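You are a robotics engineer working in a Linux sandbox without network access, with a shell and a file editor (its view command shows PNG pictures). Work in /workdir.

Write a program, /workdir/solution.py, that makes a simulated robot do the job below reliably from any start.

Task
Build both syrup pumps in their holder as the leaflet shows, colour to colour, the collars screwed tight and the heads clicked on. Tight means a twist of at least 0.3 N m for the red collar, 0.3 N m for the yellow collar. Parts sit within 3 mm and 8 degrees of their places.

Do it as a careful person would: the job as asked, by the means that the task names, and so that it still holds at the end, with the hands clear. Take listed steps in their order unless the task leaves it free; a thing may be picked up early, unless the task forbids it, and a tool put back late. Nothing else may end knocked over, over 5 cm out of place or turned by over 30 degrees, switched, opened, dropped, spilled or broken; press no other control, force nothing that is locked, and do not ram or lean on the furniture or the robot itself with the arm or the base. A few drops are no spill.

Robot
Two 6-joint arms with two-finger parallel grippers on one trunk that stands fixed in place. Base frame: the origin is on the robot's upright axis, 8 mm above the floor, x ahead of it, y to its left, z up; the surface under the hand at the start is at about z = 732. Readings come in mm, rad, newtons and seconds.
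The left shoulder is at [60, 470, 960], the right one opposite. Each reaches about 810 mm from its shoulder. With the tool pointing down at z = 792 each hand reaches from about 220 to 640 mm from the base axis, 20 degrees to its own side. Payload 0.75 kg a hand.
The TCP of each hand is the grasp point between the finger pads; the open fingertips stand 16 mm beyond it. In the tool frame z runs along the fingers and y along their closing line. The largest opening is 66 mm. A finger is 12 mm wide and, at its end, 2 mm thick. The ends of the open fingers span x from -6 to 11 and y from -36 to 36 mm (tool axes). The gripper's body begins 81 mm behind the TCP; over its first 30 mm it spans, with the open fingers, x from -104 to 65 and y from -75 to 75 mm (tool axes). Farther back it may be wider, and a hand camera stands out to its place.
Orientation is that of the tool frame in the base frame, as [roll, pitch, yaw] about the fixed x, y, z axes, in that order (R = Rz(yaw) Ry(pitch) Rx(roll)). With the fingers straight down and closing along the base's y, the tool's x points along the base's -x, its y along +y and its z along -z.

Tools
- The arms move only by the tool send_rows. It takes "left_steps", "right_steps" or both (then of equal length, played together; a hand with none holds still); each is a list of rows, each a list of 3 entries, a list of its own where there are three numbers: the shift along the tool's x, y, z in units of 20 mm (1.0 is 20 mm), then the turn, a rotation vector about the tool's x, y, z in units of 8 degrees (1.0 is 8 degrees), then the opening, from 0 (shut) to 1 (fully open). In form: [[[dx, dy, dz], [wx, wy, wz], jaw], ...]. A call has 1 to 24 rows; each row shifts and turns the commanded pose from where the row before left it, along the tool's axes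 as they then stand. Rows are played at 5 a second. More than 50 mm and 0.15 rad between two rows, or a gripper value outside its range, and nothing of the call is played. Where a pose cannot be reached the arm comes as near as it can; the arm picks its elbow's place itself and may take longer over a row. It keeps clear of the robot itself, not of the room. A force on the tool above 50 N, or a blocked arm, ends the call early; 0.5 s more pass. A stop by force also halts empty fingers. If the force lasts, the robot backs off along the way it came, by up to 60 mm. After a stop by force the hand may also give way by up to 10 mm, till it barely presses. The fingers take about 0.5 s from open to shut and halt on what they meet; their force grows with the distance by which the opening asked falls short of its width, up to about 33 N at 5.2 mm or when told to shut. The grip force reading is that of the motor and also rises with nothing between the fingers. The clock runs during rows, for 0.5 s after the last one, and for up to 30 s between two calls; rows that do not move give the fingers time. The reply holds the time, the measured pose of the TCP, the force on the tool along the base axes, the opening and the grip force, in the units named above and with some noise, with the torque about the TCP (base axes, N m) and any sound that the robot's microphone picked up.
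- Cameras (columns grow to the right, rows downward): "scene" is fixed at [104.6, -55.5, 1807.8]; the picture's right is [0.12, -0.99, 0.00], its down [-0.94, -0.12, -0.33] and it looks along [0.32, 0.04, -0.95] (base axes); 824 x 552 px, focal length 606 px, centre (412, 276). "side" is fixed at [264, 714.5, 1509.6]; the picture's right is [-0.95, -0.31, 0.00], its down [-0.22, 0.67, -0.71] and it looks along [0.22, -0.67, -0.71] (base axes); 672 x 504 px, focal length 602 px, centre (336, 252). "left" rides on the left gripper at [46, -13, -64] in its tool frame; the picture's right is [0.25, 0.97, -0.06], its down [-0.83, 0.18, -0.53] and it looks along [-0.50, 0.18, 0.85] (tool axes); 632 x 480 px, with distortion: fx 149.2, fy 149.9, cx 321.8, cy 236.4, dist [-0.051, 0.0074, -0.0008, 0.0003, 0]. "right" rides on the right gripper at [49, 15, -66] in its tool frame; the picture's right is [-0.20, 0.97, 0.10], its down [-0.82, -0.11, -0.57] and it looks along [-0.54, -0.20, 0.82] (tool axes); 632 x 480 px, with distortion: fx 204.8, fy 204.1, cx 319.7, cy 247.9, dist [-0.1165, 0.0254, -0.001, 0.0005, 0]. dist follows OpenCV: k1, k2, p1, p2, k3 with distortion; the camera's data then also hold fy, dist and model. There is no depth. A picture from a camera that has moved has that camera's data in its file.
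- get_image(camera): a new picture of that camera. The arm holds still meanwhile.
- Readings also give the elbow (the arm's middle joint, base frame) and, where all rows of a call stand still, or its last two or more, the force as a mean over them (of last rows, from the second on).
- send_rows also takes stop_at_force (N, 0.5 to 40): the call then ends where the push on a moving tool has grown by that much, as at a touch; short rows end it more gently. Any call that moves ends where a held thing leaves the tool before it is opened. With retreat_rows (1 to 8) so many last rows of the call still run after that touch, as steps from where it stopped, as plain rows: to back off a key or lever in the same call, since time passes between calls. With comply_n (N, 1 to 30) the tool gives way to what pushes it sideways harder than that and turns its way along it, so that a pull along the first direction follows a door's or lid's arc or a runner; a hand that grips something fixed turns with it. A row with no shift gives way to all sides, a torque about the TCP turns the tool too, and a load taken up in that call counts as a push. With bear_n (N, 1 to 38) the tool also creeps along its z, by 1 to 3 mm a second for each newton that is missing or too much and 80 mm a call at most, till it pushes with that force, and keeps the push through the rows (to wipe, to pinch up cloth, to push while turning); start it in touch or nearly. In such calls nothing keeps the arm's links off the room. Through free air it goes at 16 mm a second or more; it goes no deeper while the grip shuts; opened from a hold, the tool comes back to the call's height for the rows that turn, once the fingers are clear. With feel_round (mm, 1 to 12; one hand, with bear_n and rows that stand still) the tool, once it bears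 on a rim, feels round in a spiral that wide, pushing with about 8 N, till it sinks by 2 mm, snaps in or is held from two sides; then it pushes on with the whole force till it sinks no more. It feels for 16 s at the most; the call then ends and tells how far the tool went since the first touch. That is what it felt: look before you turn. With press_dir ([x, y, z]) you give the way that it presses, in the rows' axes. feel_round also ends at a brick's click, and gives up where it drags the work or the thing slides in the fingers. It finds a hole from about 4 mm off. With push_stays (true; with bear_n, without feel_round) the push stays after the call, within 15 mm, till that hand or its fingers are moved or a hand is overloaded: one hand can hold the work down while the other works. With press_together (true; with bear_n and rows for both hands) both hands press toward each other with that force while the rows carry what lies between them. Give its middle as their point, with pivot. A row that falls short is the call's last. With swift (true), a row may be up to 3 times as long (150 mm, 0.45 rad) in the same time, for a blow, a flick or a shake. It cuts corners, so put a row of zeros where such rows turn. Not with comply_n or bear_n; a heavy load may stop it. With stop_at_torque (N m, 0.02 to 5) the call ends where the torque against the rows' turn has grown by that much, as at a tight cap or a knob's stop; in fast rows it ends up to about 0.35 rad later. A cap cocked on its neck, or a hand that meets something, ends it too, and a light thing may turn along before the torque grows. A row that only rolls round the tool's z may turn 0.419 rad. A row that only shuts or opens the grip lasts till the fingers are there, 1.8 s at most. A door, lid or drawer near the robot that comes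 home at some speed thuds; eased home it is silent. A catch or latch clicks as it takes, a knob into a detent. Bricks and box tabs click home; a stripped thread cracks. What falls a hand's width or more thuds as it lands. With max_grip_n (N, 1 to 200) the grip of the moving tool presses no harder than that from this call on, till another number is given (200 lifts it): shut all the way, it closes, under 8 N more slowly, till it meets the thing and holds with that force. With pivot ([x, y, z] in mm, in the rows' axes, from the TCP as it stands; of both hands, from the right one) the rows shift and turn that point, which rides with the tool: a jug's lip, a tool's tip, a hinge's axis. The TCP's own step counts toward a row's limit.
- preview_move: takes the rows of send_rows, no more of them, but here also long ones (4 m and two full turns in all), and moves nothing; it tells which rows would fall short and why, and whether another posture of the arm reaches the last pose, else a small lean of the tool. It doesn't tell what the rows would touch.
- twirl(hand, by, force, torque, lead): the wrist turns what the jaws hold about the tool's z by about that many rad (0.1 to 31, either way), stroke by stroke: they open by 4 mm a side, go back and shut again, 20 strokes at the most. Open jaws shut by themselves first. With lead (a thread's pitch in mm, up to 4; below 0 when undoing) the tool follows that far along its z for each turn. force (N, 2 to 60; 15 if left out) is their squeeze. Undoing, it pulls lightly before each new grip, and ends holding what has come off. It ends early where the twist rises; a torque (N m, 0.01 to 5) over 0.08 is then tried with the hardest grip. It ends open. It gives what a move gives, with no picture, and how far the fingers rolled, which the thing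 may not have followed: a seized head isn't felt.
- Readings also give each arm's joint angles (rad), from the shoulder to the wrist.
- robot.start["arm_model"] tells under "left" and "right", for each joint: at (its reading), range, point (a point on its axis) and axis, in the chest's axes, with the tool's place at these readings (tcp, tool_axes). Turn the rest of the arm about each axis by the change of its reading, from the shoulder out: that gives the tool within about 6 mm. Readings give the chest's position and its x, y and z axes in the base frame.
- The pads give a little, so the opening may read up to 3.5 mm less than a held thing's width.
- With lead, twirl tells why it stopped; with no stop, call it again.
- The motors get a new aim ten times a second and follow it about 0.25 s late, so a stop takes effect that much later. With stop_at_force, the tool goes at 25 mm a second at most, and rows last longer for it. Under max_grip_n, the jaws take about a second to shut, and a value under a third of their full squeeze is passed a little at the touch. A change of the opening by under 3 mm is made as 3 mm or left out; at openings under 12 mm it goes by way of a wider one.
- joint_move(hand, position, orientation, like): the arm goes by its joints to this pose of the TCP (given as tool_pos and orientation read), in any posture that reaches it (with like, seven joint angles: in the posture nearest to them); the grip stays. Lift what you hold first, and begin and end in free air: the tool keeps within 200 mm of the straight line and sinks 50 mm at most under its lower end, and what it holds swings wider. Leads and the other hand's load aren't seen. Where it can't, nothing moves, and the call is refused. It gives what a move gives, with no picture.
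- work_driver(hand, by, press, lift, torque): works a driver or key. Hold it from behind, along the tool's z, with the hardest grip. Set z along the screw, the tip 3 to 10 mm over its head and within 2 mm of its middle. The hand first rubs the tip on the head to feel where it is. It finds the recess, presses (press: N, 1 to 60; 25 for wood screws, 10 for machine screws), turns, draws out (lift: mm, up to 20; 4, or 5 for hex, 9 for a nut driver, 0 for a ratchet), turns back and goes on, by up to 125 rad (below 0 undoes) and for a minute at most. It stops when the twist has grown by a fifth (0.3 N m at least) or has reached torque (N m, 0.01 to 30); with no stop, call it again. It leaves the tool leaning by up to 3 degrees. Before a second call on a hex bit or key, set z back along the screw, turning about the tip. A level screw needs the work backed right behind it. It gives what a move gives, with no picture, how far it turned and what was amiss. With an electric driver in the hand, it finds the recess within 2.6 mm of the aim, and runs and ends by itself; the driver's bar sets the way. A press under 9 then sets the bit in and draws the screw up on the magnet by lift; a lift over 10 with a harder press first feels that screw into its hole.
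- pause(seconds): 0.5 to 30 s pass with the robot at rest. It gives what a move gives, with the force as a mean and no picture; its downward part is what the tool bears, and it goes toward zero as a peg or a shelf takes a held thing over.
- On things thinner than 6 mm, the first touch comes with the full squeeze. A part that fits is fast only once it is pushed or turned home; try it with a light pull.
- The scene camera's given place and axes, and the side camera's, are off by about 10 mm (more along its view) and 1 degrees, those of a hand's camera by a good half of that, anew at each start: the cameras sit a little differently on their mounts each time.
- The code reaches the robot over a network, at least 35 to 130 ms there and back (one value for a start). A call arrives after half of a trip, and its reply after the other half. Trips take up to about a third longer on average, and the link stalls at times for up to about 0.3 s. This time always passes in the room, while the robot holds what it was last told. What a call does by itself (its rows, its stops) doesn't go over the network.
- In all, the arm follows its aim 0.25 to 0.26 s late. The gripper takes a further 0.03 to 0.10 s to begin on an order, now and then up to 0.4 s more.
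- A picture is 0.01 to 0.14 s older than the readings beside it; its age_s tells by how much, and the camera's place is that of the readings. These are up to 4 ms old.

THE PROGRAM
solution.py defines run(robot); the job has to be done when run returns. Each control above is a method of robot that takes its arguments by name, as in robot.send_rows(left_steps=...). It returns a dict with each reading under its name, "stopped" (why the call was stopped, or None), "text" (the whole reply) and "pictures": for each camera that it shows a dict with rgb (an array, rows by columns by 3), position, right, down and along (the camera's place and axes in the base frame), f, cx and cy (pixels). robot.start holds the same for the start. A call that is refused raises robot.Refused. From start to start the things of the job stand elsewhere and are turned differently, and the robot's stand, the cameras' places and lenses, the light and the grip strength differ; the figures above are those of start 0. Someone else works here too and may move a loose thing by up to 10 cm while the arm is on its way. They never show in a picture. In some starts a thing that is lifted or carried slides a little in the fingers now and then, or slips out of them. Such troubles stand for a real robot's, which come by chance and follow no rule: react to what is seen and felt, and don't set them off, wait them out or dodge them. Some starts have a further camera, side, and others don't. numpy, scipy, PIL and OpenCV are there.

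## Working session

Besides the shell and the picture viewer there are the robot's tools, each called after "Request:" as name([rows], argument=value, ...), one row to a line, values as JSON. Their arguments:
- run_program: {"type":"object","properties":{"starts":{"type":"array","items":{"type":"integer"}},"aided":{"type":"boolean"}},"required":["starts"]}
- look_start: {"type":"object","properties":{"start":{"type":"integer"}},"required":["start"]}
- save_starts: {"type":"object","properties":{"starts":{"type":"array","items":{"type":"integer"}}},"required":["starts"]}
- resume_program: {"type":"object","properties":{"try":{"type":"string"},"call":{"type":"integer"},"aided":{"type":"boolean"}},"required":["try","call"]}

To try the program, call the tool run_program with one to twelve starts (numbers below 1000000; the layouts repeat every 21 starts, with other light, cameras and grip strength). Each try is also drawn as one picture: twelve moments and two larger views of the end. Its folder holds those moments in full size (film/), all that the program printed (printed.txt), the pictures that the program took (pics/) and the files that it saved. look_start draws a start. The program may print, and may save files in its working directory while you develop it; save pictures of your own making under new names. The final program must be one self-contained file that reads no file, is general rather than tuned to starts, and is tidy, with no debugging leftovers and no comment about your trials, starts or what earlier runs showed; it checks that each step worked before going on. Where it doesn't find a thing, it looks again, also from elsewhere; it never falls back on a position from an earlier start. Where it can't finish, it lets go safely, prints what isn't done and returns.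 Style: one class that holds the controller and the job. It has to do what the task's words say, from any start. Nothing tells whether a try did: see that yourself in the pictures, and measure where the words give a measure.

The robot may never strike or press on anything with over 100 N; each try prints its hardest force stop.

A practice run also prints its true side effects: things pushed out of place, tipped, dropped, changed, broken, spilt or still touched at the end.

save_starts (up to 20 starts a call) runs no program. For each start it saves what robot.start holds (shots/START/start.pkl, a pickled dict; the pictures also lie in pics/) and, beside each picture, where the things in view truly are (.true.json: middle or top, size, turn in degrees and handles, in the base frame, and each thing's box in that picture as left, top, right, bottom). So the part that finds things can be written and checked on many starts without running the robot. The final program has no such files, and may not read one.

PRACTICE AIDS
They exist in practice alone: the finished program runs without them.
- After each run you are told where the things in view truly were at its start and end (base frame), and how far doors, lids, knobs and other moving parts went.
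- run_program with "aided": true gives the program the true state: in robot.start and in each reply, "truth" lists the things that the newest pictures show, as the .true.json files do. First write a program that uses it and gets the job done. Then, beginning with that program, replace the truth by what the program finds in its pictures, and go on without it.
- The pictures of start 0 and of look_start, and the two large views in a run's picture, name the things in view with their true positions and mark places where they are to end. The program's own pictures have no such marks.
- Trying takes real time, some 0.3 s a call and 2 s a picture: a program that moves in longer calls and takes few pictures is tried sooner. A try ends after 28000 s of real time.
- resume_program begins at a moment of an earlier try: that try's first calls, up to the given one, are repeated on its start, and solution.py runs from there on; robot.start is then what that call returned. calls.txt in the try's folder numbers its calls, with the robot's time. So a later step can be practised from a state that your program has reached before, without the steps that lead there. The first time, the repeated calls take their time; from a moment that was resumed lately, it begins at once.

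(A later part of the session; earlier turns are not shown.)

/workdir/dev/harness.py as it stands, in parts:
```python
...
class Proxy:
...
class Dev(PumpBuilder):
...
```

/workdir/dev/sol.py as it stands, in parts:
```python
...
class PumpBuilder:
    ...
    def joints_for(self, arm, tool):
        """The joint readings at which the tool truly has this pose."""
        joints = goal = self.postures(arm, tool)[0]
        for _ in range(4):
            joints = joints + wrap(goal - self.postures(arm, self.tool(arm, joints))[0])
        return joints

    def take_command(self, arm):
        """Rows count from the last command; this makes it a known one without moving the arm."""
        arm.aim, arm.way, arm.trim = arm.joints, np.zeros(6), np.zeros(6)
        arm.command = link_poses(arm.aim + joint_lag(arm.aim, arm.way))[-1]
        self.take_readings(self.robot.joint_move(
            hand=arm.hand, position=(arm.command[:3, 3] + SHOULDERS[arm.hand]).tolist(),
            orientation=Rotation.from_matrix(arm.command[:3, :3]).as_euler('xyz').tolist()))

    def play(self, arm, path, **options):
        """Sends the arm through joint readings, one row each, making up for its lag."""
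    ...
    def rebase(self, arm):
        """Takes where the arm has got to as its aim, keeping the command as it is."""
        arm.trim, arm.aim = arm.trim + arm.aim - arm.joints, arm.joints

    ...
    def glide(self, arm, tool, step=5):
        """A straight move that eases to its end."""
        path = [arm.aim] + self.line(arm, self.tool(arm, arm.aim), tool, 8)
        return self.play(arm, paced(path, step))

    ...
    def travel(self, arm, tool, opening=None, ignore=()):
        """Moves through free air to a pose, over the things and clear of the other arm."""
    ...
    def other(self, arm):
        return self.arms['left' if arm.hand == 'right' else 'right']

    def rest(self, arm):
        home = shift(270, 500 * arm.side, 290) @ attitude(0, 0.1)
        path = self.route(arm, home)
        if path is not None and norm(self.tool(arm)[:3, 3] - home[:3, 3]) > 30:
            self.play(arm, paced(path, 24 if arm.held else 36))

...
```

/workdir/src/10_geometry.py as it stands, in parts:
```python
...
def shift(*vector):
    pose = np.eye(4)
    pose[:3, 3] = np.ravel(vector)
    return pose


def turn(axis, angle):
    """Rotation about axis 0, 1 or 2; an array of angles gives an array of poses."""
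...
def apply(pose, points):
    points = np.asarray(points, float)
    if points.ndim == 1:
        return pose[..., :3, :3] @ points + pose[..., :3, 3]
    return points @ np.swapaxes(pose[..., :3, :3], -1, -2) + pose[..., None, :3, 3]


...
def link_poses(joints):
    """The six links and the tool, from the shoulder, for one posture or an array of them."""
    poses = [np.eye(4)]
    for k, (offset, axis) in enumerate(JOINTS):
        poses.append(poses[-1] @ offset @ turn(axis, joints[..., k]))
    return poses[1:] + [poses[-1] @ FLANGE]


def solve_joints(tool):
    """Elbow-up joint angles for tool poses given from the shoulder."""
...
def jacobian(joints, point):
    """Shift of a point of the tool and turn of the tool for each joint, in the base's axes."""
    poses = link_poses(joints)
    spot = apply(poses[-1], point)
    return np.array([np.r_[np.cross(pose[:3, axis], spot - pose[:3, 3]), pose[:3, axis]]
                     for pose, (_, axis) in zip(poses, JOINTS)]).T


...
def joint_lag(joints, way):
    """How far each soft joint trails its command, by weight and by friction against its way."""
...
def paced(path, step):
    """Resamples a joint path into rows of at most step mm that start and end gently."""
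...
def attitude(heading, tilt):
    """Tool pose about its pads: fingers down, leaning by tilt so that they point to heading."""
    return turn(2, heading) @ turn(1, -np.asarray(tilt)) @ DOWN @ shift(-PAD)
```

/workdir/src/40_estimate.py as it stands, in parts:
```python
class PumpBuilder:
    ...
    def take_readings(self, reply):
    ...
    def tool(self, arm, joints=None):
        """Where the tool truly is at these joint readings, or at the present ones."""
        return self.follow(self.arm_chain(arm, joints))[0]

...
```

```bash
cd /workdir; cat > dev/exp2.py <<'E'
from harness import *
def run(robot):
    np.set_printoptions(precision=1,suppress=True,linewidth=200)
    b=Dev(Proxy(robot)); b.robot.verbose=False; a=b.arms['left']; b.take_command(a); b.take_command(b.other(a)); b.rest(b.other(a))
    T=shift(520,20,180)@attitude(-.75,.5); b.travel(a,T); q0=a.aim.copy(); st=int(os.getcwd().split('start')[-1])
    def raw():
        q=np.delete(b.reply['left_joint angles'],2); q[[0,3,5]]*=-1; return (q-q0)*1e3
    f=open('out.txt','w')
    def rep(tag): print(tag,'cmd',((solve_joints(a.command)-q0)*1e3).round().astype(int),'meas',raw().round().astype(int),(a.command[:3,3]%10).round(1),(Rotation.from_matrix(a.command[:3,:3]).as_euler('xyz')*1e3%100).round().astype(int),file=f)
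    def jm():
        a.command=link_poses(a.aim+joint_lag(a.aim,a.way)+a.trim)[-1]
        b.take_readings(b.robot.joint_move(hand=a.hand, position=(a.command[:3, 3] + SHOULDERS[a.hand]).tolist(),orientation=Rotation.from_matrix(a.command[:3, :3]).as_euler('xyz').tolist()))
    rep('arr')
    if st==1:
      for j,s in ((1,5),(4,3),(3,3)):
        for d in [1]*5+[-1]*(10 if j==1 else 6):
            a.trim[j]+=d*s*1e-3; jm(); rep(f'J{j+1}')
    else:
      for j,s,n in ((5,2,14),(4,1.5,16)):
        for d in range(n):
            a.trim[j]+=s*1e-3; b.play(a,[a.aim]); rep(f'J{j+1}')
      for d in range(10):
            a.trim[4]+=1.5e-3; b.play(a,[a.aim+[0,0,0,0,0,.03],a.aim]); rep(f'wig')
    f.close()
E
```

```text
(no output)
```

Request:
run_program(starts=[1,22], aided=true)

```text
start 1: the program ran to its end; ended at 38 s after 41 calls; force stops 0; side effects: none; picture: runs/011_start1/film.png
truly, at the start (base frame, mm): strawberry bottle middle [451.0, 210.0, 795.0], turned 5.0 degrees; pump barrel middle [500.0, 324.0, 797.0], turned 1.0 degrees; valve ball middle [570.0, 154.0, 772.0], turned -116.0 degrees; pump spring middle [533.0, 413.0, 761.0], turned -178.0 degrees; pump plunger middle [415.0, 128.0, 773.0], turned 13.0 degrees; mango bottle middle [377.0, -530.0, 795.0], turned 2.0 degrees; pump barrel middle [612.0, -251.0, 797.0], turned -127.0 degrees; valve ball middle [490.0, -215.0, 772.0], turned -90.0 degrees; pump spring middle [632.0, 40.0, 761.0], turned 122.0 degrees; pump plunger middle [348.0, -346.0, 773.0], turned 149.0 degrees; red collar middle [658.0, 145.0, 760.0], turned 152.0 degrees; red pump head middle [315.0, -102.0, 757.0], turned 60.0 degrees; yellow collar middle [735.0, -407.0, 760.0], turned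 -1.0 degrees; yellow pump head middle [405.0, -69.0, 757.0], turned -154.0 degrees; drying rack middle [490.0, -306.0, 763.0], turned -90.0 degrees; drying rack middle [611.0, 235.0, 763.0], turned -116.0 degrees
truly, at the end (base frame, mm): strawberry bottle middle [451.0, 210.0, 795.0], turned 5.0 degrees; pump barrel middle [500.0, 324.0, 797.0], turned 1.0 degrees; valve ball middle [570.0, 154.0, 772.0], turned -116.0 degrees; pump spring middle [533.0, 413.0, 761.0], turned -178.0 degrees; pump plunger middle [415.0, 128.0, 773.0], turned 13.0 degrees; mango bottle middle [377.0, -530.0, 795.0], turned 2.0 degrees; pump barrel middle [612.0, -251.0, 797.0], turned -127.0 degrees; valve ball middle [490.0, -215.0, 772.0], turned -90.0 degrees; pump spring middle [632.0, 40.0, 761.0], turned 122.0 degrees; pump plunger middle [348.0, -346.0, 773.0], turned 149.0 degrees; red collar middle [658.0, 145.0, 760.0], turned 152.0 degrees; red pump head middle [315.0, -102.0, 757.0], turned 60.0 degrees; yellow collar middle [735.0, -407.0, 760.0], turned -1.0 degrees; yellow pump head middle [405.0, -69.0, 757.0], turned -154.0 degrees; drying rack middle [611.0, 235.0, 763.0], turned -116.0 degrees; leaflet middle [842.0, -25.0, 873.0], turned -91.0 degrees

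start 22: the program ran to its end; ended at 44 s after 44 calls; force stops 0; side effects: none; picture: runs/011_start22/film.png
truly, at the start (base frame, mm): strawberry bottle middle [451.0, 210.0, 795.0], turned 5.0 degrees; pump barrel middle [500.0, 324.0, 797.0], turned 1.0 degrees; valve ball middle [570.0, 154.0, 772.0], turned -116.0 degrees; pump spring middle [533.0, 413.0, 761.0], turned -178.0 degrees; pump plunger middle [415.0, 128.0, 773.0], turned 13.0 degrees; mango bottle middle [377.0, -530.0, 795.0], turned 2.0 degrees; pump barrel middle [612.0, -251.0, 797.0], turned -127.0 degrees; valve ball middle [490.0, -215.0, 772.0], turned -90.0 degrees; pump spring middle [632.0, 40.0, 761.0], turned 122.0 degrees; pump plunger middle [348.0, -346.0, 773.0], turned 149.0 degrees; red collar middle [658.0, 145.0, 760.0], turned 152.0 degrees; red pump head middle [315.0, -102.0, 757.0], turned 60.0 degrees; yellow collar middle [735.0, -407.0, 760.0], turned -1.0 degrees; yellow pump head middle [405.0, -69.0, 757.0], turned -154.0 degrees; drying rack middle [611.0, 235.0, 763.0], turned -116.0 degrees; drying rack middle [490.0, -306.0, 763.0], turned -90.0 degrees
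truly, at the end (base frame, mm): strawberry bottle middle [451.0, 210.0, 795.0], turned 5.0 degrees; pump barrel middle [500.0, 324.0, 797.0], turned 1.0 degrees; valve ball middle [570.0, 154.0, 772.0], turned -116.0 degrees; pump spring middle [533.0, 413.0, 761.0], turned -178.0 degrees; pump plunger middle [415.0, 128.0, 773.0], turned 13.0 degrees; mango bottle middle [377.0, -530.0, 795.0], turned 2.0 degrees; pump barrel middle [612.0, -251.0, 797.0], turned -127.0 degrees; valve ball middle [490.0, -215.0, 772.0], turned -90.0 degrees; pump spring middle [632.0, 40.0, 761.0], turned 122.0 degrees; pump plunger middle [348.0, -346.0, 773.0], turned 149.0 degrees; red collar middle [658.0, 145.0, 760.0], turned 152.0 degrees; red pump head middle [315.0, -102.0, 757.0], turned 60.0 degrees; yellow collar middle [735.0, -407.0, 760.0], turned -1.0 degrees; yellow pump head middle [405.0, -69.0, 757.0], turned -154.0 degrees; drying rack middle [611.0, 235.0, 763.0], turned -116.0 degrees; leaflet middle [842.0, -25.0, 873.0], turned -91.0 degrees
```

```bash
cd /workdir; cat runs/011_start1/out.txt | sed 's/  */ /g' | cut -d']' -f1,2;  cat runs/011_start22/out.txt | sed 's/  */ /g'
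```

```text
arr cmd [ 2 -11 -14 3 -6 2] meas [-1 -1 -6 4 8 -3
J2 cmd [ 2 -6 -14 3 -6 2] meas [-1 2 -6 4 -1 -3
J2 cmd [ 2 -1 -14 3 -6 2] meas [-1 9 -5 4 1 -3
J2 cmd [ 2 4 -14 3 -6 2] meas [-1 11 -5 4 1 -3
J2 cmd [ 2 9 -14 3 -6 2] meas [-1 15 -5 6 -5 -3
J2 cmd [ 2 14 -14 3 -6 2] meas [-1 20 -5 7 -6 -3
J2 cmd [ 2 9 -14 3 -6 2] meas [-1 20 -5 7 -6 -3
J2 cmd [ 2 4 -14 3 -6 2] meas [-1 20 -8 6 1 -3
J2 cmd [ 2 -1 -14 3 -6 2] meas [-1 20 -8 6 2 -3
J2 cmd [ 2 -6 -14 3 -6 2] meas [-1 20 -8 6 2 -3
J2 cmd [ 2 -11 -14 3 -6 2] meas [-1 20 -8 6 -1 -3
J2 cmd [ 2 -16 -14 3 -6 2] meas [ -1 20 -10 6 4 -3
J2 cmd [ 2 -21 -14 3 -6 2] meas [-1 16 -6 2 -3 -3
J2 cmd [ 2 -26 -14 3 -6 2] meas [ 1 15 -6 4 -1 -2
J2 cmd [ 2 -31 -14 3 -6 2] meas [ 1 13 -6 4 2 -2
J2 cmd [ 2 -36 -14 3 -6 2] meas [-1 6 -6 2 1 -2
J5 cmd [ 2 -36 -14 3 -3 2] meas [-1 6 -6 2 1 -2
J5 cmd [ 2 -36 -14 3 0 2] meas [-1 -1 -5 2 -1 -2
J5 cmd [ 2 -36 -14 3 3 2] meas [-1 -1 -6 2 1 -2
J5 cmd [ 2 -36 -14 3 6 2] meas [-1 -1 -5 2 8 -2
J5 cmd [ 2 -36 -14 3 9 2] meas [-1 -1 -5 2 9 -2
J5 cmd [ 2 -36 -14 3 6 2] meas [-1 -1 -5 2 9 -2
J5 cmd [ 2 -36 -14 3 3 2] meas [ -1 -1 -10 2 15 -2
J5 cmd [ 2 -36 -14 3 0 2] meas [ -1 -1 -10 6 11 -2
J5 cmd [ 2 -36 -14 3 -3 2] meas [ -1 -1 -10 6 11 -2
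J5 cmd [ 2 -36 -14 3 -6 2] meas [ 1 -1 -10 0 2 0
J5 cmd [ 2 -36 -14 3 -9 2] meas [ 1 -1 -10 4 -3 0
J4 cmd [ 2 -36 -14 6 -9 2] meas [ 1 -1 -10 4 -5 0
J4 cmd [ 2 -36 -14 9 -9 2] meas [ 1 -1 -10 4 -5 0
J4 cmd [ 2 -36 -14 12 -9 2] meas [ 1 -1 -10 13 -5 0
J4 cmd [ 2 -36 -14 15 -9 2] meas [ 1 -1 -10 14 -3 0
J4 cmd [ 2 -36 -14 18 -9 2] meas [ 1 -1 -10 14 -3 0
J4 cmd [ 2 -36 -14 15 -9 2] meas [ 1 -1 -10 14 -3 0
J4 cmd [ 2 -36 -14 12 -9 2] meas [ 1 -1 -10 14 -3 0
J4 cmd [ 2 -36 -14 9 -9 2] meas [ 1 -1 -10 9 -3 0
J4 cmd [ 2 -36 -14 6 -9 2] meas [ 1 -1 -10 7 -5 0
J4 cmd [ 2 -36 -14 3 -9 2] meas [ 1 -1 -10 7 -5 0
J4 cmd [ 2 -36 -14 0 -9 2] meas [ 1 -1 -10 2 -5 0
arr cmd [ 2 -11 -14 3 -6 2] meas [-1 -4 4 -1 4 -2] [2.4 9.6 2.4] [39 31 90]
J6 cmd [ 2 -11 -14 3 -6 4] meas [-1 -4 4 -1 4 -2] [2.4 9.6 2.4] [37 31 87]
J6 cmd [ 2 -11 -14 3 -6 6] meas [ 1 -4 2 -3 1 11] [2.4 9.6 2.4] [36 31 85]
J6 cmd [ 2 -11 -14 3 -6 8] meas [ 1 -4 2 -3 1 11] [2.4 9.6 2.4] [35 31 83]
J6 cmd [ 2 -11 -14 3 -6 10] meas [ 1 -4 2 -3 -5 12] [2.4 9.6 2.4] [34 31 80]
J6 cmd [ 2 -11 -14 3 -6 12] meas [ 1 -4 2 -3 -5 12] [2.4 9.6 2.4] [33 31 78]
J6 cmd [ 2 -11 -14 3 -6 14] meas [ 1 -4 2 -3 -5 12] [2.4 9.6 2.4] [31 31 76]
J6 cmd [ 2 -11 -14 3 -6 16] meas [ 2 -4 2 -3 -5 14] [2.4 9.6 2.4] [30 31 73]
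J6 cmd [ 2 -11 -14 3 -6 18] meas [ 2 -4 2 0 -5 21] [2.4 9.6 2.4] [29 31 71]
J6 cmd [ 2 -11 -14 3 -6 20] meas [ 2 -4 2 0 -5 21] [2.4 9.6 2.4] [28 31 69]
J6 cmd [ 2 -11 -14 3 -6 22] meas [ 2 -4 2 0 -5 21] [2.4 9.6 2.4] [27 31 66]
J6 cmd [ 2 -11 -14 3 -6 24] meas [ 2 -4 2 0 -5 21] [2.4 9.6 2.4] [26 31 64]
J6 cmd [ 2 -11 -14 3 -6 26] meas [ 2 -4 2 0 -5 21] [2.4 9.6 2.4] [24 31 62]
J6 cmd [ 2 -11 -14 3 -6 28] meas [ 2 -4 2 0 -8 21] [2.4 9.6 2.4] [23 31 59]
J6 cmd [ 2 -11 -14 3 -6 30] meas [ 2 -3 2 0 -5 32] [2.4 9.6 2.4] [22 31 57]
J5 cmd [ 2 -11 -14 3 -4 30] meas [ 2 -3 2 0 -5 32] [2.2 9.7 2.3] [22 29 57]
J5 cmd [ 2 -11 -14 3 -3 30] meas [ 2 -1 -5 0 -1 32] [2. 9.9 2.1] [22 28 57]
J5 cmd [ 2 -11 -14 3 -1 30] meas [ 2 -1 -5 0 -1 32] [1.8 0.1 2. ] [22 26 57]
J5 cmd [ 2 -11 -14 3 0 30] meas [ 2 -1 -5 0 -1 32] [1.7 0.3 1.8] [22 25 57]
J5 cmd [ 2 -11 -14 3 2 30] meas [ 2 -1 -5 2 1 32] [1.5 0.5 1.7] [22 23 57]
J5 cmd [ 2 -11 -14 3 3 30] meas [ 2 -1 -3 4 1 32] [1.3 0.7 1.5] [22 22 57]
J5 cmd [ 2 -11 -14 3 5 30] meas [ 2 1 -8 2 13 32] [1.1 0.9 1.4] [22 20 57]
J5 cmd [ 2 -11 -14 3 6 30] meas [ 2 2 -8 2 13 32] [0.9 1. 1.2] [22 19 57]
J5 cmd [ 2 -11 -14 3 8 30] meas [ 2 2 -8 2 13 32] [0.8 1.2 1.1] [22 17 57]
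J5 cmd [ 2 -11 -14 3 9 30] meas [ 2 2 -8 2 13 32] [0.6 1.4 0.9] [22 16 57]
J5 cmd [ 2 -11 -14 3 11 30] meas [ 2 2 -8 2 13 32] [0.4 1.6 0.8] [22 14 57]
J5 cmd [ 2 -11 -14 3 12 30] meas [ 2 2 -1 2 8 32] [0.2 1.8 0.7] [22 13 58]
J5 cmd [ 2 -11 -14 3 14 30] meas [ 2 2 -1 2 8 32] [0. 2. 0.5] [22 11 58]
J5 cmd [ 2 -11 -14 3 15 30] meas [ 2 2 -5 2 23 32] [9.8 2.1 0.4] [22 10 58]
J5 cmd [ 2 -11 -14 3 17 30] meas [ 2 2 -5 2 25 32] [9.6 2.3 0.2] [22 8 58]
J5 cmd [ 2 -11 -14 3 18 30] meas [ 2 2 -5 2 25 32] [9.5 2.5 0.1] [22 7 58]
wig cmd [ 2 -11 -14 3 20 26] meas [ 2 2 -6 -1 25 32] [9.3 2.7 9.9] [24 5 62]
wig cmd [ 2 -11 -14 3 21 26] meas [ 2 2 -10 2 32 26] [9.1 2.9 9.8] [24 4 62]
wig cmd [ 2 -11 -14 3 23 26] meas [ 2 2 -11 7 32 23] [8.9 3.1 9.6] [24 2 62]
wig cmd [ 2 -11 -14 3 24 26] meas [ 2 2 -11 2 29 28] [8.7 3.3 9.5] [24 1 62]
wig cmd [ 2 -11 -14 3 26 26] meas [ 2 2 -11 0 34 28] [8.5 3.5 9.3] [24 99 62]
wig cmd [ 2 -11 -14 3 27 26] meas [ 2 4 -13 4 34 28] [8.4 3.6 9.2] [24 98 62]
wig cmd [ 2 -11 -14 3 29 26] meas [ 2 4 -13 0 36 33] [8.2 3.8 9.1] [24 96 62]
wig cmd [ 2 -11 -14 3 30 26] meas [ 2 4 -13 -1 37 32] [8. 4. 8.9] [24 95 62]
wig cmd [ 2 -11 -14 3 32 26] meas [ 2 4 -5 -1 34 33] [7.8 4.2 8.8] [24 93 62]
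wig cmd [ 2 -11 -14 3 33 26] meas [ 2 4 -5 2 37 37] [7.6 4.4 8.6] [24 92 63]
```

```bash
cd /workdir; cat > dev/exp2.py <<'E'
from harness import *
def run(robot):
    np.set_printoptions(precision=1,suppress=True,linewidth=200)
    b=Dev(Proxy(robot)); b.robot.verbose=False; a=b.arms['left']; b.take_command(a); b.take_command(b.other(a)); b.rest(b.other(a))
    st=int(os.getcwd().split('start')[-1]); f=open('out.txt','w'); B=turn(2,-.77)[:3,:3]
    for S in {1:(1,2),22:(3,5),43:(4,)}[st]:
        rng=np.random.default_rng(0); out=[]
        for k in range(9):
            T=shift(520,20,170)@attitude(-.75+rng.normal()*.3,.5+rng.normal()*.05); b.travel(a,shift(30*Z)@T); b.glide(a,T,8); E=[(apply(T,PAD)-apply(b.tool(a),PAD))@B]
            T=shift(*rng.normal(size=2),0)@T
            for it in range(5):
                e=apply(T,PAD)-apply(b.tool(a),PAD); E.append(e@B)
                if it==4: break
                J=jacobian(a.joints,PAD); dq=np.zeros(6)
                if S==1:
                    b.rebase(a); W=np.r_[1/.6,1/.6,1/3,45,45,45]; R=W[:,None]*J; dq=np.linalg.solve(R.T@R+np.diag([30,200,300,60,30,20])**2,R.T@(W*np.r_[e,0,0,0])); dq[abs(dq)<np.array([.5,2,2,1.5,1.5,2])*1e-3]=0; b.play(a,[a.aim+.6*dq,a.aim+.9*dq])
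                if S in(2,5):
                    dq=np.linalg.solve(J,np.r_[e*(.9,.9,.6),0,0,0])
                    if abs(dq[0])>6e-4: a.way[0]=np.sign(dq[0])
                    a.trim+=dq
                    b.play(a,[a.aim] if S==2 else [a.aim+[1e-4*(i%2),0,0,0,0,0] for i in range(5)])
                if S==3:
                    b.rebase(a); dq[[0,4]]=np.linalg.solve(J[:2][:,[0,4]],e[:2]); a.way[1:3]=0; dq[abs(dq)<np.array([.5,2,2,1.5,1.5,2])*1e-3]=0; b.play(a,[a.aim+.6*dq,a.aim+.9*dq])
                if S==4:
                    goal=shift(e*(.8,.8,.6))@b.tool(a,a.aim); q=b.joints_for(a,goal); up=b.joints_for(a,shift(10*Z)@goal)+[.003,0,0,0,0,0]; b.play(a,[up]+paced([up,q],5))
            out.append(E)
        out=np.array(out); print('S',S,'rms per step (radial,lateral,z)',*np.sqrt((out**2).mean(0)),'mean0',out[:,0].mean(0),file=f)
        for o in out[:4]: print('   ',*o,file=f)
    f.close()
E
```

```text
(no output)
```

Request:
run_program(starts=[1,22,43], aided=true)

```text
start 1: the program ran to its end; ended at 140 s after 111 calls; force stops 0; side effects: none; picture: runs/012_start1/film.png
truly, at the start (base frame, mm): strawberry bottle middle [451.0, 210.0, 795.0], turned 5.0 degrees; pump barrel middle [500.0, 324.0, 797.0], turned 1.0 degrees; valve ball middle [570.0, 154.0, 772.0], turned -116.0 degrees; pump spring middle [533.0, 413.0, 761.0], turned -178.0 degrees; pump plunger middle [415.0, 128.0, 773.0], turned 13.0 degrees; mango bottle middle [377.0, -530.0, 795.0], turned 2.0 degrees; pump barrel middle [612.0, -251.0, 797.0], turned -127.0 degrees; valve ball middle [490.0, -215.0, 772.0], turned -90.0 degrees; pump spring middle [632.0, 40.0, 761.0], turned 122.0 degrees; pump plunger middle [348.0, -346.0,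 773.0], turned 149.0 degrees; red collar middle [658.0, 145.0, 760.0], turned 152.0 degrees; red pump head middle [315.0, -102.0, 757.0], turned 60.0 degrees; yellow collar middle [735.0, -407.0, 760.0], turned -1.0 degrees; yellow pump head middle [405.0, -69.0, 757.0], turned -154.0 degrees; drying rack middle [490.0, -306.0, 763.0], turned -90.0 degrees; drying rack middle [611.0, 235.0, 763.0], turned -116.0 degrees
truly, at the end (base frame, mm): strawberry bottle middle [451.0, 210.0, 795.0], turned 5.0 degrees; pump barrel middle [500.0, 324.0, 797.0], turned 1.0 degrees; valve ball middle [570.0, 154.0, 772.0], turned -116.0 degrees; pump spring middle [533.0, 413.0, 761.0], turned -178.0 degrees; pump plunger middle [415.0, 128.0, 773.0], turned 13.0 degrees; mango bottle middle [377.0, -530.0, 795.0], turned 2.0 degrees; pump barrel middle [612.0, -251.0, 797.0], turned -127.0 degrees; valve ball middle [490.0, -215.0, 772.0], turned -90.0 degrees; pump spring middle [632.0, 40.0, 761.0], turned 122.0 degrees; pump plunger middle [348.0, -346.0, 773.0], turned 149.0 degrees; red collar middle [658.0, 145.0, 760.0], turned 152.0 degrees; red pump head middle [315.0, -102.0, 757.0], turned 60.0 degrees; yellow collar middle [735.0, -407.0, 760.0], turned -1.0 degrees; yellow pump head middle [405.0, -69.0, 757.0], turned -154.0 degrees; drying rack middle [611.0, 235.0, 763.0], turned -116.0 degrees; leaflet middle [842.0, -25.0, 873.0], turned -91.0 degrees

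start 22: the program ran to its end; ended at 173 s after 111 calls; force stops 0; side effects: none; picture: runs/012_start22/film.png
truly, at the start (base frame, mm): strawberry bottle middle [451.0, 210.0, 795.0], turned 5.0 degrees; pump barrel middle [500.0, 324.0, 797.0], turned 1.0 degrees; valve ball middle [570.0, 154.0, 772.0], turned -116.0 degrees; pump spring middle [533.0, 413.0, 761.0], turned -178.0 degrees; pump plunger middle [415.0, 128.0, 773.0], turned 13.0 degrees; mango bottle middle [377.0, -530.0, 795.0], turned 2.0 degrees; pump barrel middle [612.0, -251.0, 797.0], turned -127.0 degrees; valve ball middle [490.0, -215.0, 772.0], turned -90.0 degrees; pump spring middle [632.0, 40.0, 761.0], turned 122.0 degrees; pump plunger middle [348.0, -346.0, 773.0], turned 149.0 degrees; red collar middle [658.0, 145.0, 760.0], turned 152.0 degrees; red pump head middle [315.0, -102.0, 757.0], turned 60.0 degrees; yellow collar middle [735.0, -407.0, 760.0], turned -1.0 degrees; yellow pump head middle [405.0, -69.0, 757.0], turned -154.0 degrees; drying rack middle [611.0, 235.0, 763.0], turned -116.0 degrees; drying rack middle [490.0, -306.0, 763.0], turned -90.0 degrees
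truly, at the end (base frame, mm): strawberry bottle middle [451.0, 210.0, 795.0], turned 5.0 degrees; pump barrel middle [500.0, 324.0, 797.0], turned 1.0 degrees; valve ball middle [570.0, 154.0, 772.0], turned -116.0 degrees; pump spring middle [533.0, 413.0, 761.0], turned -178.0 degrees; pump plunger middle [415.0, 128.0, 773.0], turned 13.0 degrees; mango bottle middle [377.0, -530.0, 795.0], turned 2.0 degrees; pump barrel middle [612.0, -251.0, 797.0], turned -127.0 degrees; valve ball middle [490.0, -215.0, 772.0], turned -90.0 degrees; pump spring middle [632.0, 40.0, 761.0], turned 122.0 degrees; pump plunger middle [348.0, -346.0, 773.0], turned 149.0 degrees; red collar middle [658.0, 145.0, 760.0], turned 152.0 degrees; red pump head middle [315.0, -102.0, 757.0], turned 60.0 degrees; yellow collar middle [735.0, -407.0, 760.0], turned -1.0 degrees; yellow pump head middle [405.0, -69.0, 757.0], turned -154.0 degrees; drying rack middle [611.0, 235.0, 763.0], turned -116.0 degrees; leaflet middle [842.0, -25.0, 873.0], turned -91.0 degrees

start 43: the program ran to its end; ended at 93 s after 57 calls; force stops 0; side effects: none; picture: runs/012_start43/film.png
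truly, at the start (base frame, mm): strawberry bottle middle [451.0, 210.0, 795.0], turned 5.0 degrees; pump barrel middle [500.0, 324.0, 797.0], turned 1.0 degrees; valve ball middle [570.0, 154.0, 772.0], turned -116.0 degrees; pump spring middle [533.0, 413.0, 761.0], turned -178.0 degrees; pump plunger middle [415.0, 128.0, 773.0], turned 13.0 degrees; mango bottle middle [377.0, -530.0, 795.0], turned 2.0 degrees; pump barrel middle [612.0, -251.0, 797.0], turned -127.0 degrees; valve ball middle [490.0, -215.0, 772.0], turned -90.0 degrees; pump spring middle [632.0, 40.0, 761.0], turned 122.0 degrees; pump plunger middle [348.0, -346.0, 773.0], turned 149.0 degrees; red collar middle [658.0, 145.0, 760.0], turned 152.0 degrees; red pump head middle [315.0, -102.0, 757.0], turned 60.0 degrees; yellow collar middle [735.0, -407.0, 760.0], turned -1.0 degrees; yellow pump head middle [405.0, -69.0, 757.0], turned -154.0 degrees; drying rack middle [490.0, -306.0, 763.0], turned -90.0 degrees; drying rack middle [611.0, 235.0, 763.0], turned -116.0 degrees
truly, at the end (base frame, mm): strawberry bottle middle [451.0, 210.0, 795.0], turned 5.0 degrees; pump barrel middle [500.0, 324.0, 797.0], turned 1.0 degrees; valve ball middle [570.0, 154.0, 772.0], turned -116.0 degrees; pump spring middle [533.0, 413.0, 761.0], turned -178.0 degrees; pump plunger middle [415.0, 128.0, 773.0], turned 13.0 degrees; mango bottle middle [377.0, -530.0, 795.0], turned 2.0 degrees; pump barrel middle [612.0, -251.0, 797.0], turned -127.0 degrees; valve ball middle [490.0, -215.0, 772.0], turned -90.0 degrees; pump spring middle [632.0, 40.0, 761.0], turned 122.0 degrees; pump plunger middle [348.0, -346.0, 773.0], turned 149.0 degrees; red collar middle [658.0, 145.0, 760.0],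 turned 152.0 degrees; red pump head middle [315.0, -102.0, 757.0], turned 60.0 degrees; yellow collar middle [735.0, -407.0, 760.0], turned -1.0 degrees; yellow pump head middle [405.0, -69.0, 757.0], turned -154.0 degrees; drying rack middle [611.0, 235.0, 763.0], turned -116.0 degrees; leaflet middle [842.0, -25.0, 873.0], turned -91.0 degrees
```

```bash
cd /workdir; cat runs/012_start*/out.txt | sed 's/  */ /g'
```

```text
S 1 rms per step (radial,lateral,z) [0.8 0.7 2.7] [1. 0.9 2.7] [1.2 0.7 2.1] [0.9 0.8 2.8] [1.2 0.8 1.8] [0.9 0.6 2.2] mean0 [-0.5 -0.1 -2.5]
 [ 0.4 -1.1 -1.6] [ 0.8 -0.6 -1.6] [ 1. -0.1 1. ] [-0.2 1.1 1.4] [1.8 0.4 3.4] [0.2 0.4 2.6]
 [-1.4 0.2 -3. ] [-1.1 1.8 -3. ] [1.4 0.1 0.6] [0.8 0.7 0.6] [-0.5 0.5 -0. ] [1.2 0.2 2.7]
 [-0.5 -0.7 -1.4] [-1. -1.1 -1.4] [ 1.8 -0.2 3.9] [-0.9 0.1 -4.8] [0.8 0.7 1.2] [0.1 0.7 2.5]
 [-1.3 0.3 -5. ] [-1.7 -1.1 -5. ] [ 2. -0.8 2.3] [ 1.4 -1.1 4.1] [-1.7 0.8 0.7] [-0.6 1. -2.3]
S 2 rms per step (radial,lateral,z) [0.6 1.1 2.5] [0.9 1.2 2.5] [0.5 0.8 2. ] [0.6 0.4 2.3] [1. 0.5 2.6] [0.6 0.5 1.3] mean0 [-0.3 0.4 -2.3]
 [ 0.1 -1.6 -1.1] [ 0.4 -1.1 -1.1] [ 0.7 -0.6 1.3] [0.7 0.1 1.3] [0.6 0.6 1.7] [-0.4 0.6 1.1]
 [-0.6 0.8 -1.7] [-0.3 2.4 -1.7] [0.4 0.2 0.6] [0.4 0.1 0.6] [0.4 0.1 0.6] [0.4 0.1 0.7]
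 [ 0.1 -0. -2.2] [-0.4 -0.4 -2.2] [ 0. -0.5 0.9] [0. 0. 1.] [0.1 0.2 1.2] [0.1 0.2 1.2]
 [ 0.4 1.9 -2.6] [ 0. 0.5 -2.6] [-0.6 0.4 -2.8] [ 0.1 -0.3 0.6] [ 0.3 -0.4 0.5] [ 0.8 -0.4 -0.6]
S 3 rms per step (radial,lateral,z) [0.8 0.9 2.5] [0.9 0.9 2.5] [1.1 1. 0.8] [1.1 1. 1.9] [0.7 0.5 2.3] [0.5 0.8 2.2] mean0 [ 0.1 -0.4 -1. ]
 [ 0.9 -0.6 -0.9] [ 1.3 -0.1 -0.9] [ 0.4 -1. -1.2] [-0.8 -0.9 -1.5] [ 0.8 -0.2 -1.7] [-0.3 1.7 -2.4]
 [-0.7 -1.4 -2.2] [-0.5 0.2 -2.2] [ 0.2 1.5 -1.1] [ 0.6 1.7 -1. ] [-0.8 0.5 -1.7] [ 0.2 -1. -1.1]
 [ 1.5 -1.6 1.7] [ 1. -2.1 1.7] [-1. -1.1 0.1] [ 0.3 -0. 3.1] [ 0.3 -0. 3.1] [ 0.3 -0. 3.1]
 [-0.2 0.9 -6.2] [-0.5 -0.5 -6.2] [ 2.1 1.1 -0.1] [-1.7 -0.5 -3.6] [-0.7 -0. -4.7] [ 0.2 0.4 -4.3]
S 5 rms per step (radial,lateral,z) [0.4 1.2 1.2] [0.6 1.3 1.2] [0.5 0.6 2.1] [0.6 0.3 2.5] [0.7 0.4 2.3] [0.6 0.4 1.4] mean0 [-0.1 0.4 -1.1]
 [-0.2 -1.1 0.1] [ 0.2 -0.6 0.1] [0.3 0.7 2.4] [0.3 0.7 2.4] [0.9 0.4 2.6] [ 0.2 0.4 -1. ]
 [-0.7 0.2 -1.1] [-0.4 1.8 -1.1] [0.3 0.8 0.4] [ 0.6 -0. 3.5] [ 0.6 -0.3 2.9] [ 0.3 -0.1 0.9]
 [-0.4 -1.5 -0.7] [-0.8 -1.9 -0.7] [0.3 0.2 1.5] [0.9 0.4 2.9] [-0.1 0.8 1.1] [-0.4 0.7 0.7]
 [-0.1 1.2 -1.5] [-0.5 -0.2 -1.5] [-0.2 -0.2 -0.4] [-0.2 -0.2 -0.5] [-0.2 -0.2 -0.5] [ 0.8 -0.2 -0.1]
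S 4 rms per step (radial,lateral,z) [0.7 0.9 1.8] [0.9 1.7 1.8] [0.8 0.8 2.8] [0.7 0.8 2.5] [0.5 0.8 1.4] [0.4 0.5 2.3] mean0 [-0.3 -0.7 -1.6]
 [ 0.1 -0.3 -1.2] [ 0.5 0.3 -1.2] [-0.2 -0.6 -0.9] [ 0.8 -0.2 1.8] [ 0.1 0.5 -0.6] [-0.3 0.2 1. ]
 [0.6 0.2 0.3] [0.9 1.8 0.3] [ 0.2 0.8 -0.4] [ 0.2 -0.7 -0.3] [-0.2 -0.9 -0.8] [ 0. -0.8 1.8]
 [ 0.2 -0.2 -1.4] [-0.3 -0.6 -1.4] [ 0.3 -0.5 2.1] [ 1.1 -0.1 4.4] [-1.3 0.2 -3.8] [ 0.5 0.5 -0.5]
 [-0.7 -0.8 -2.9] [-1.1 -2.2 -2.9] [0. 0.4 1.9] [-0.4 -0.6 -1.8] [ 0.5 -0.5 1. ] [0.8 0.2 5.7]
```

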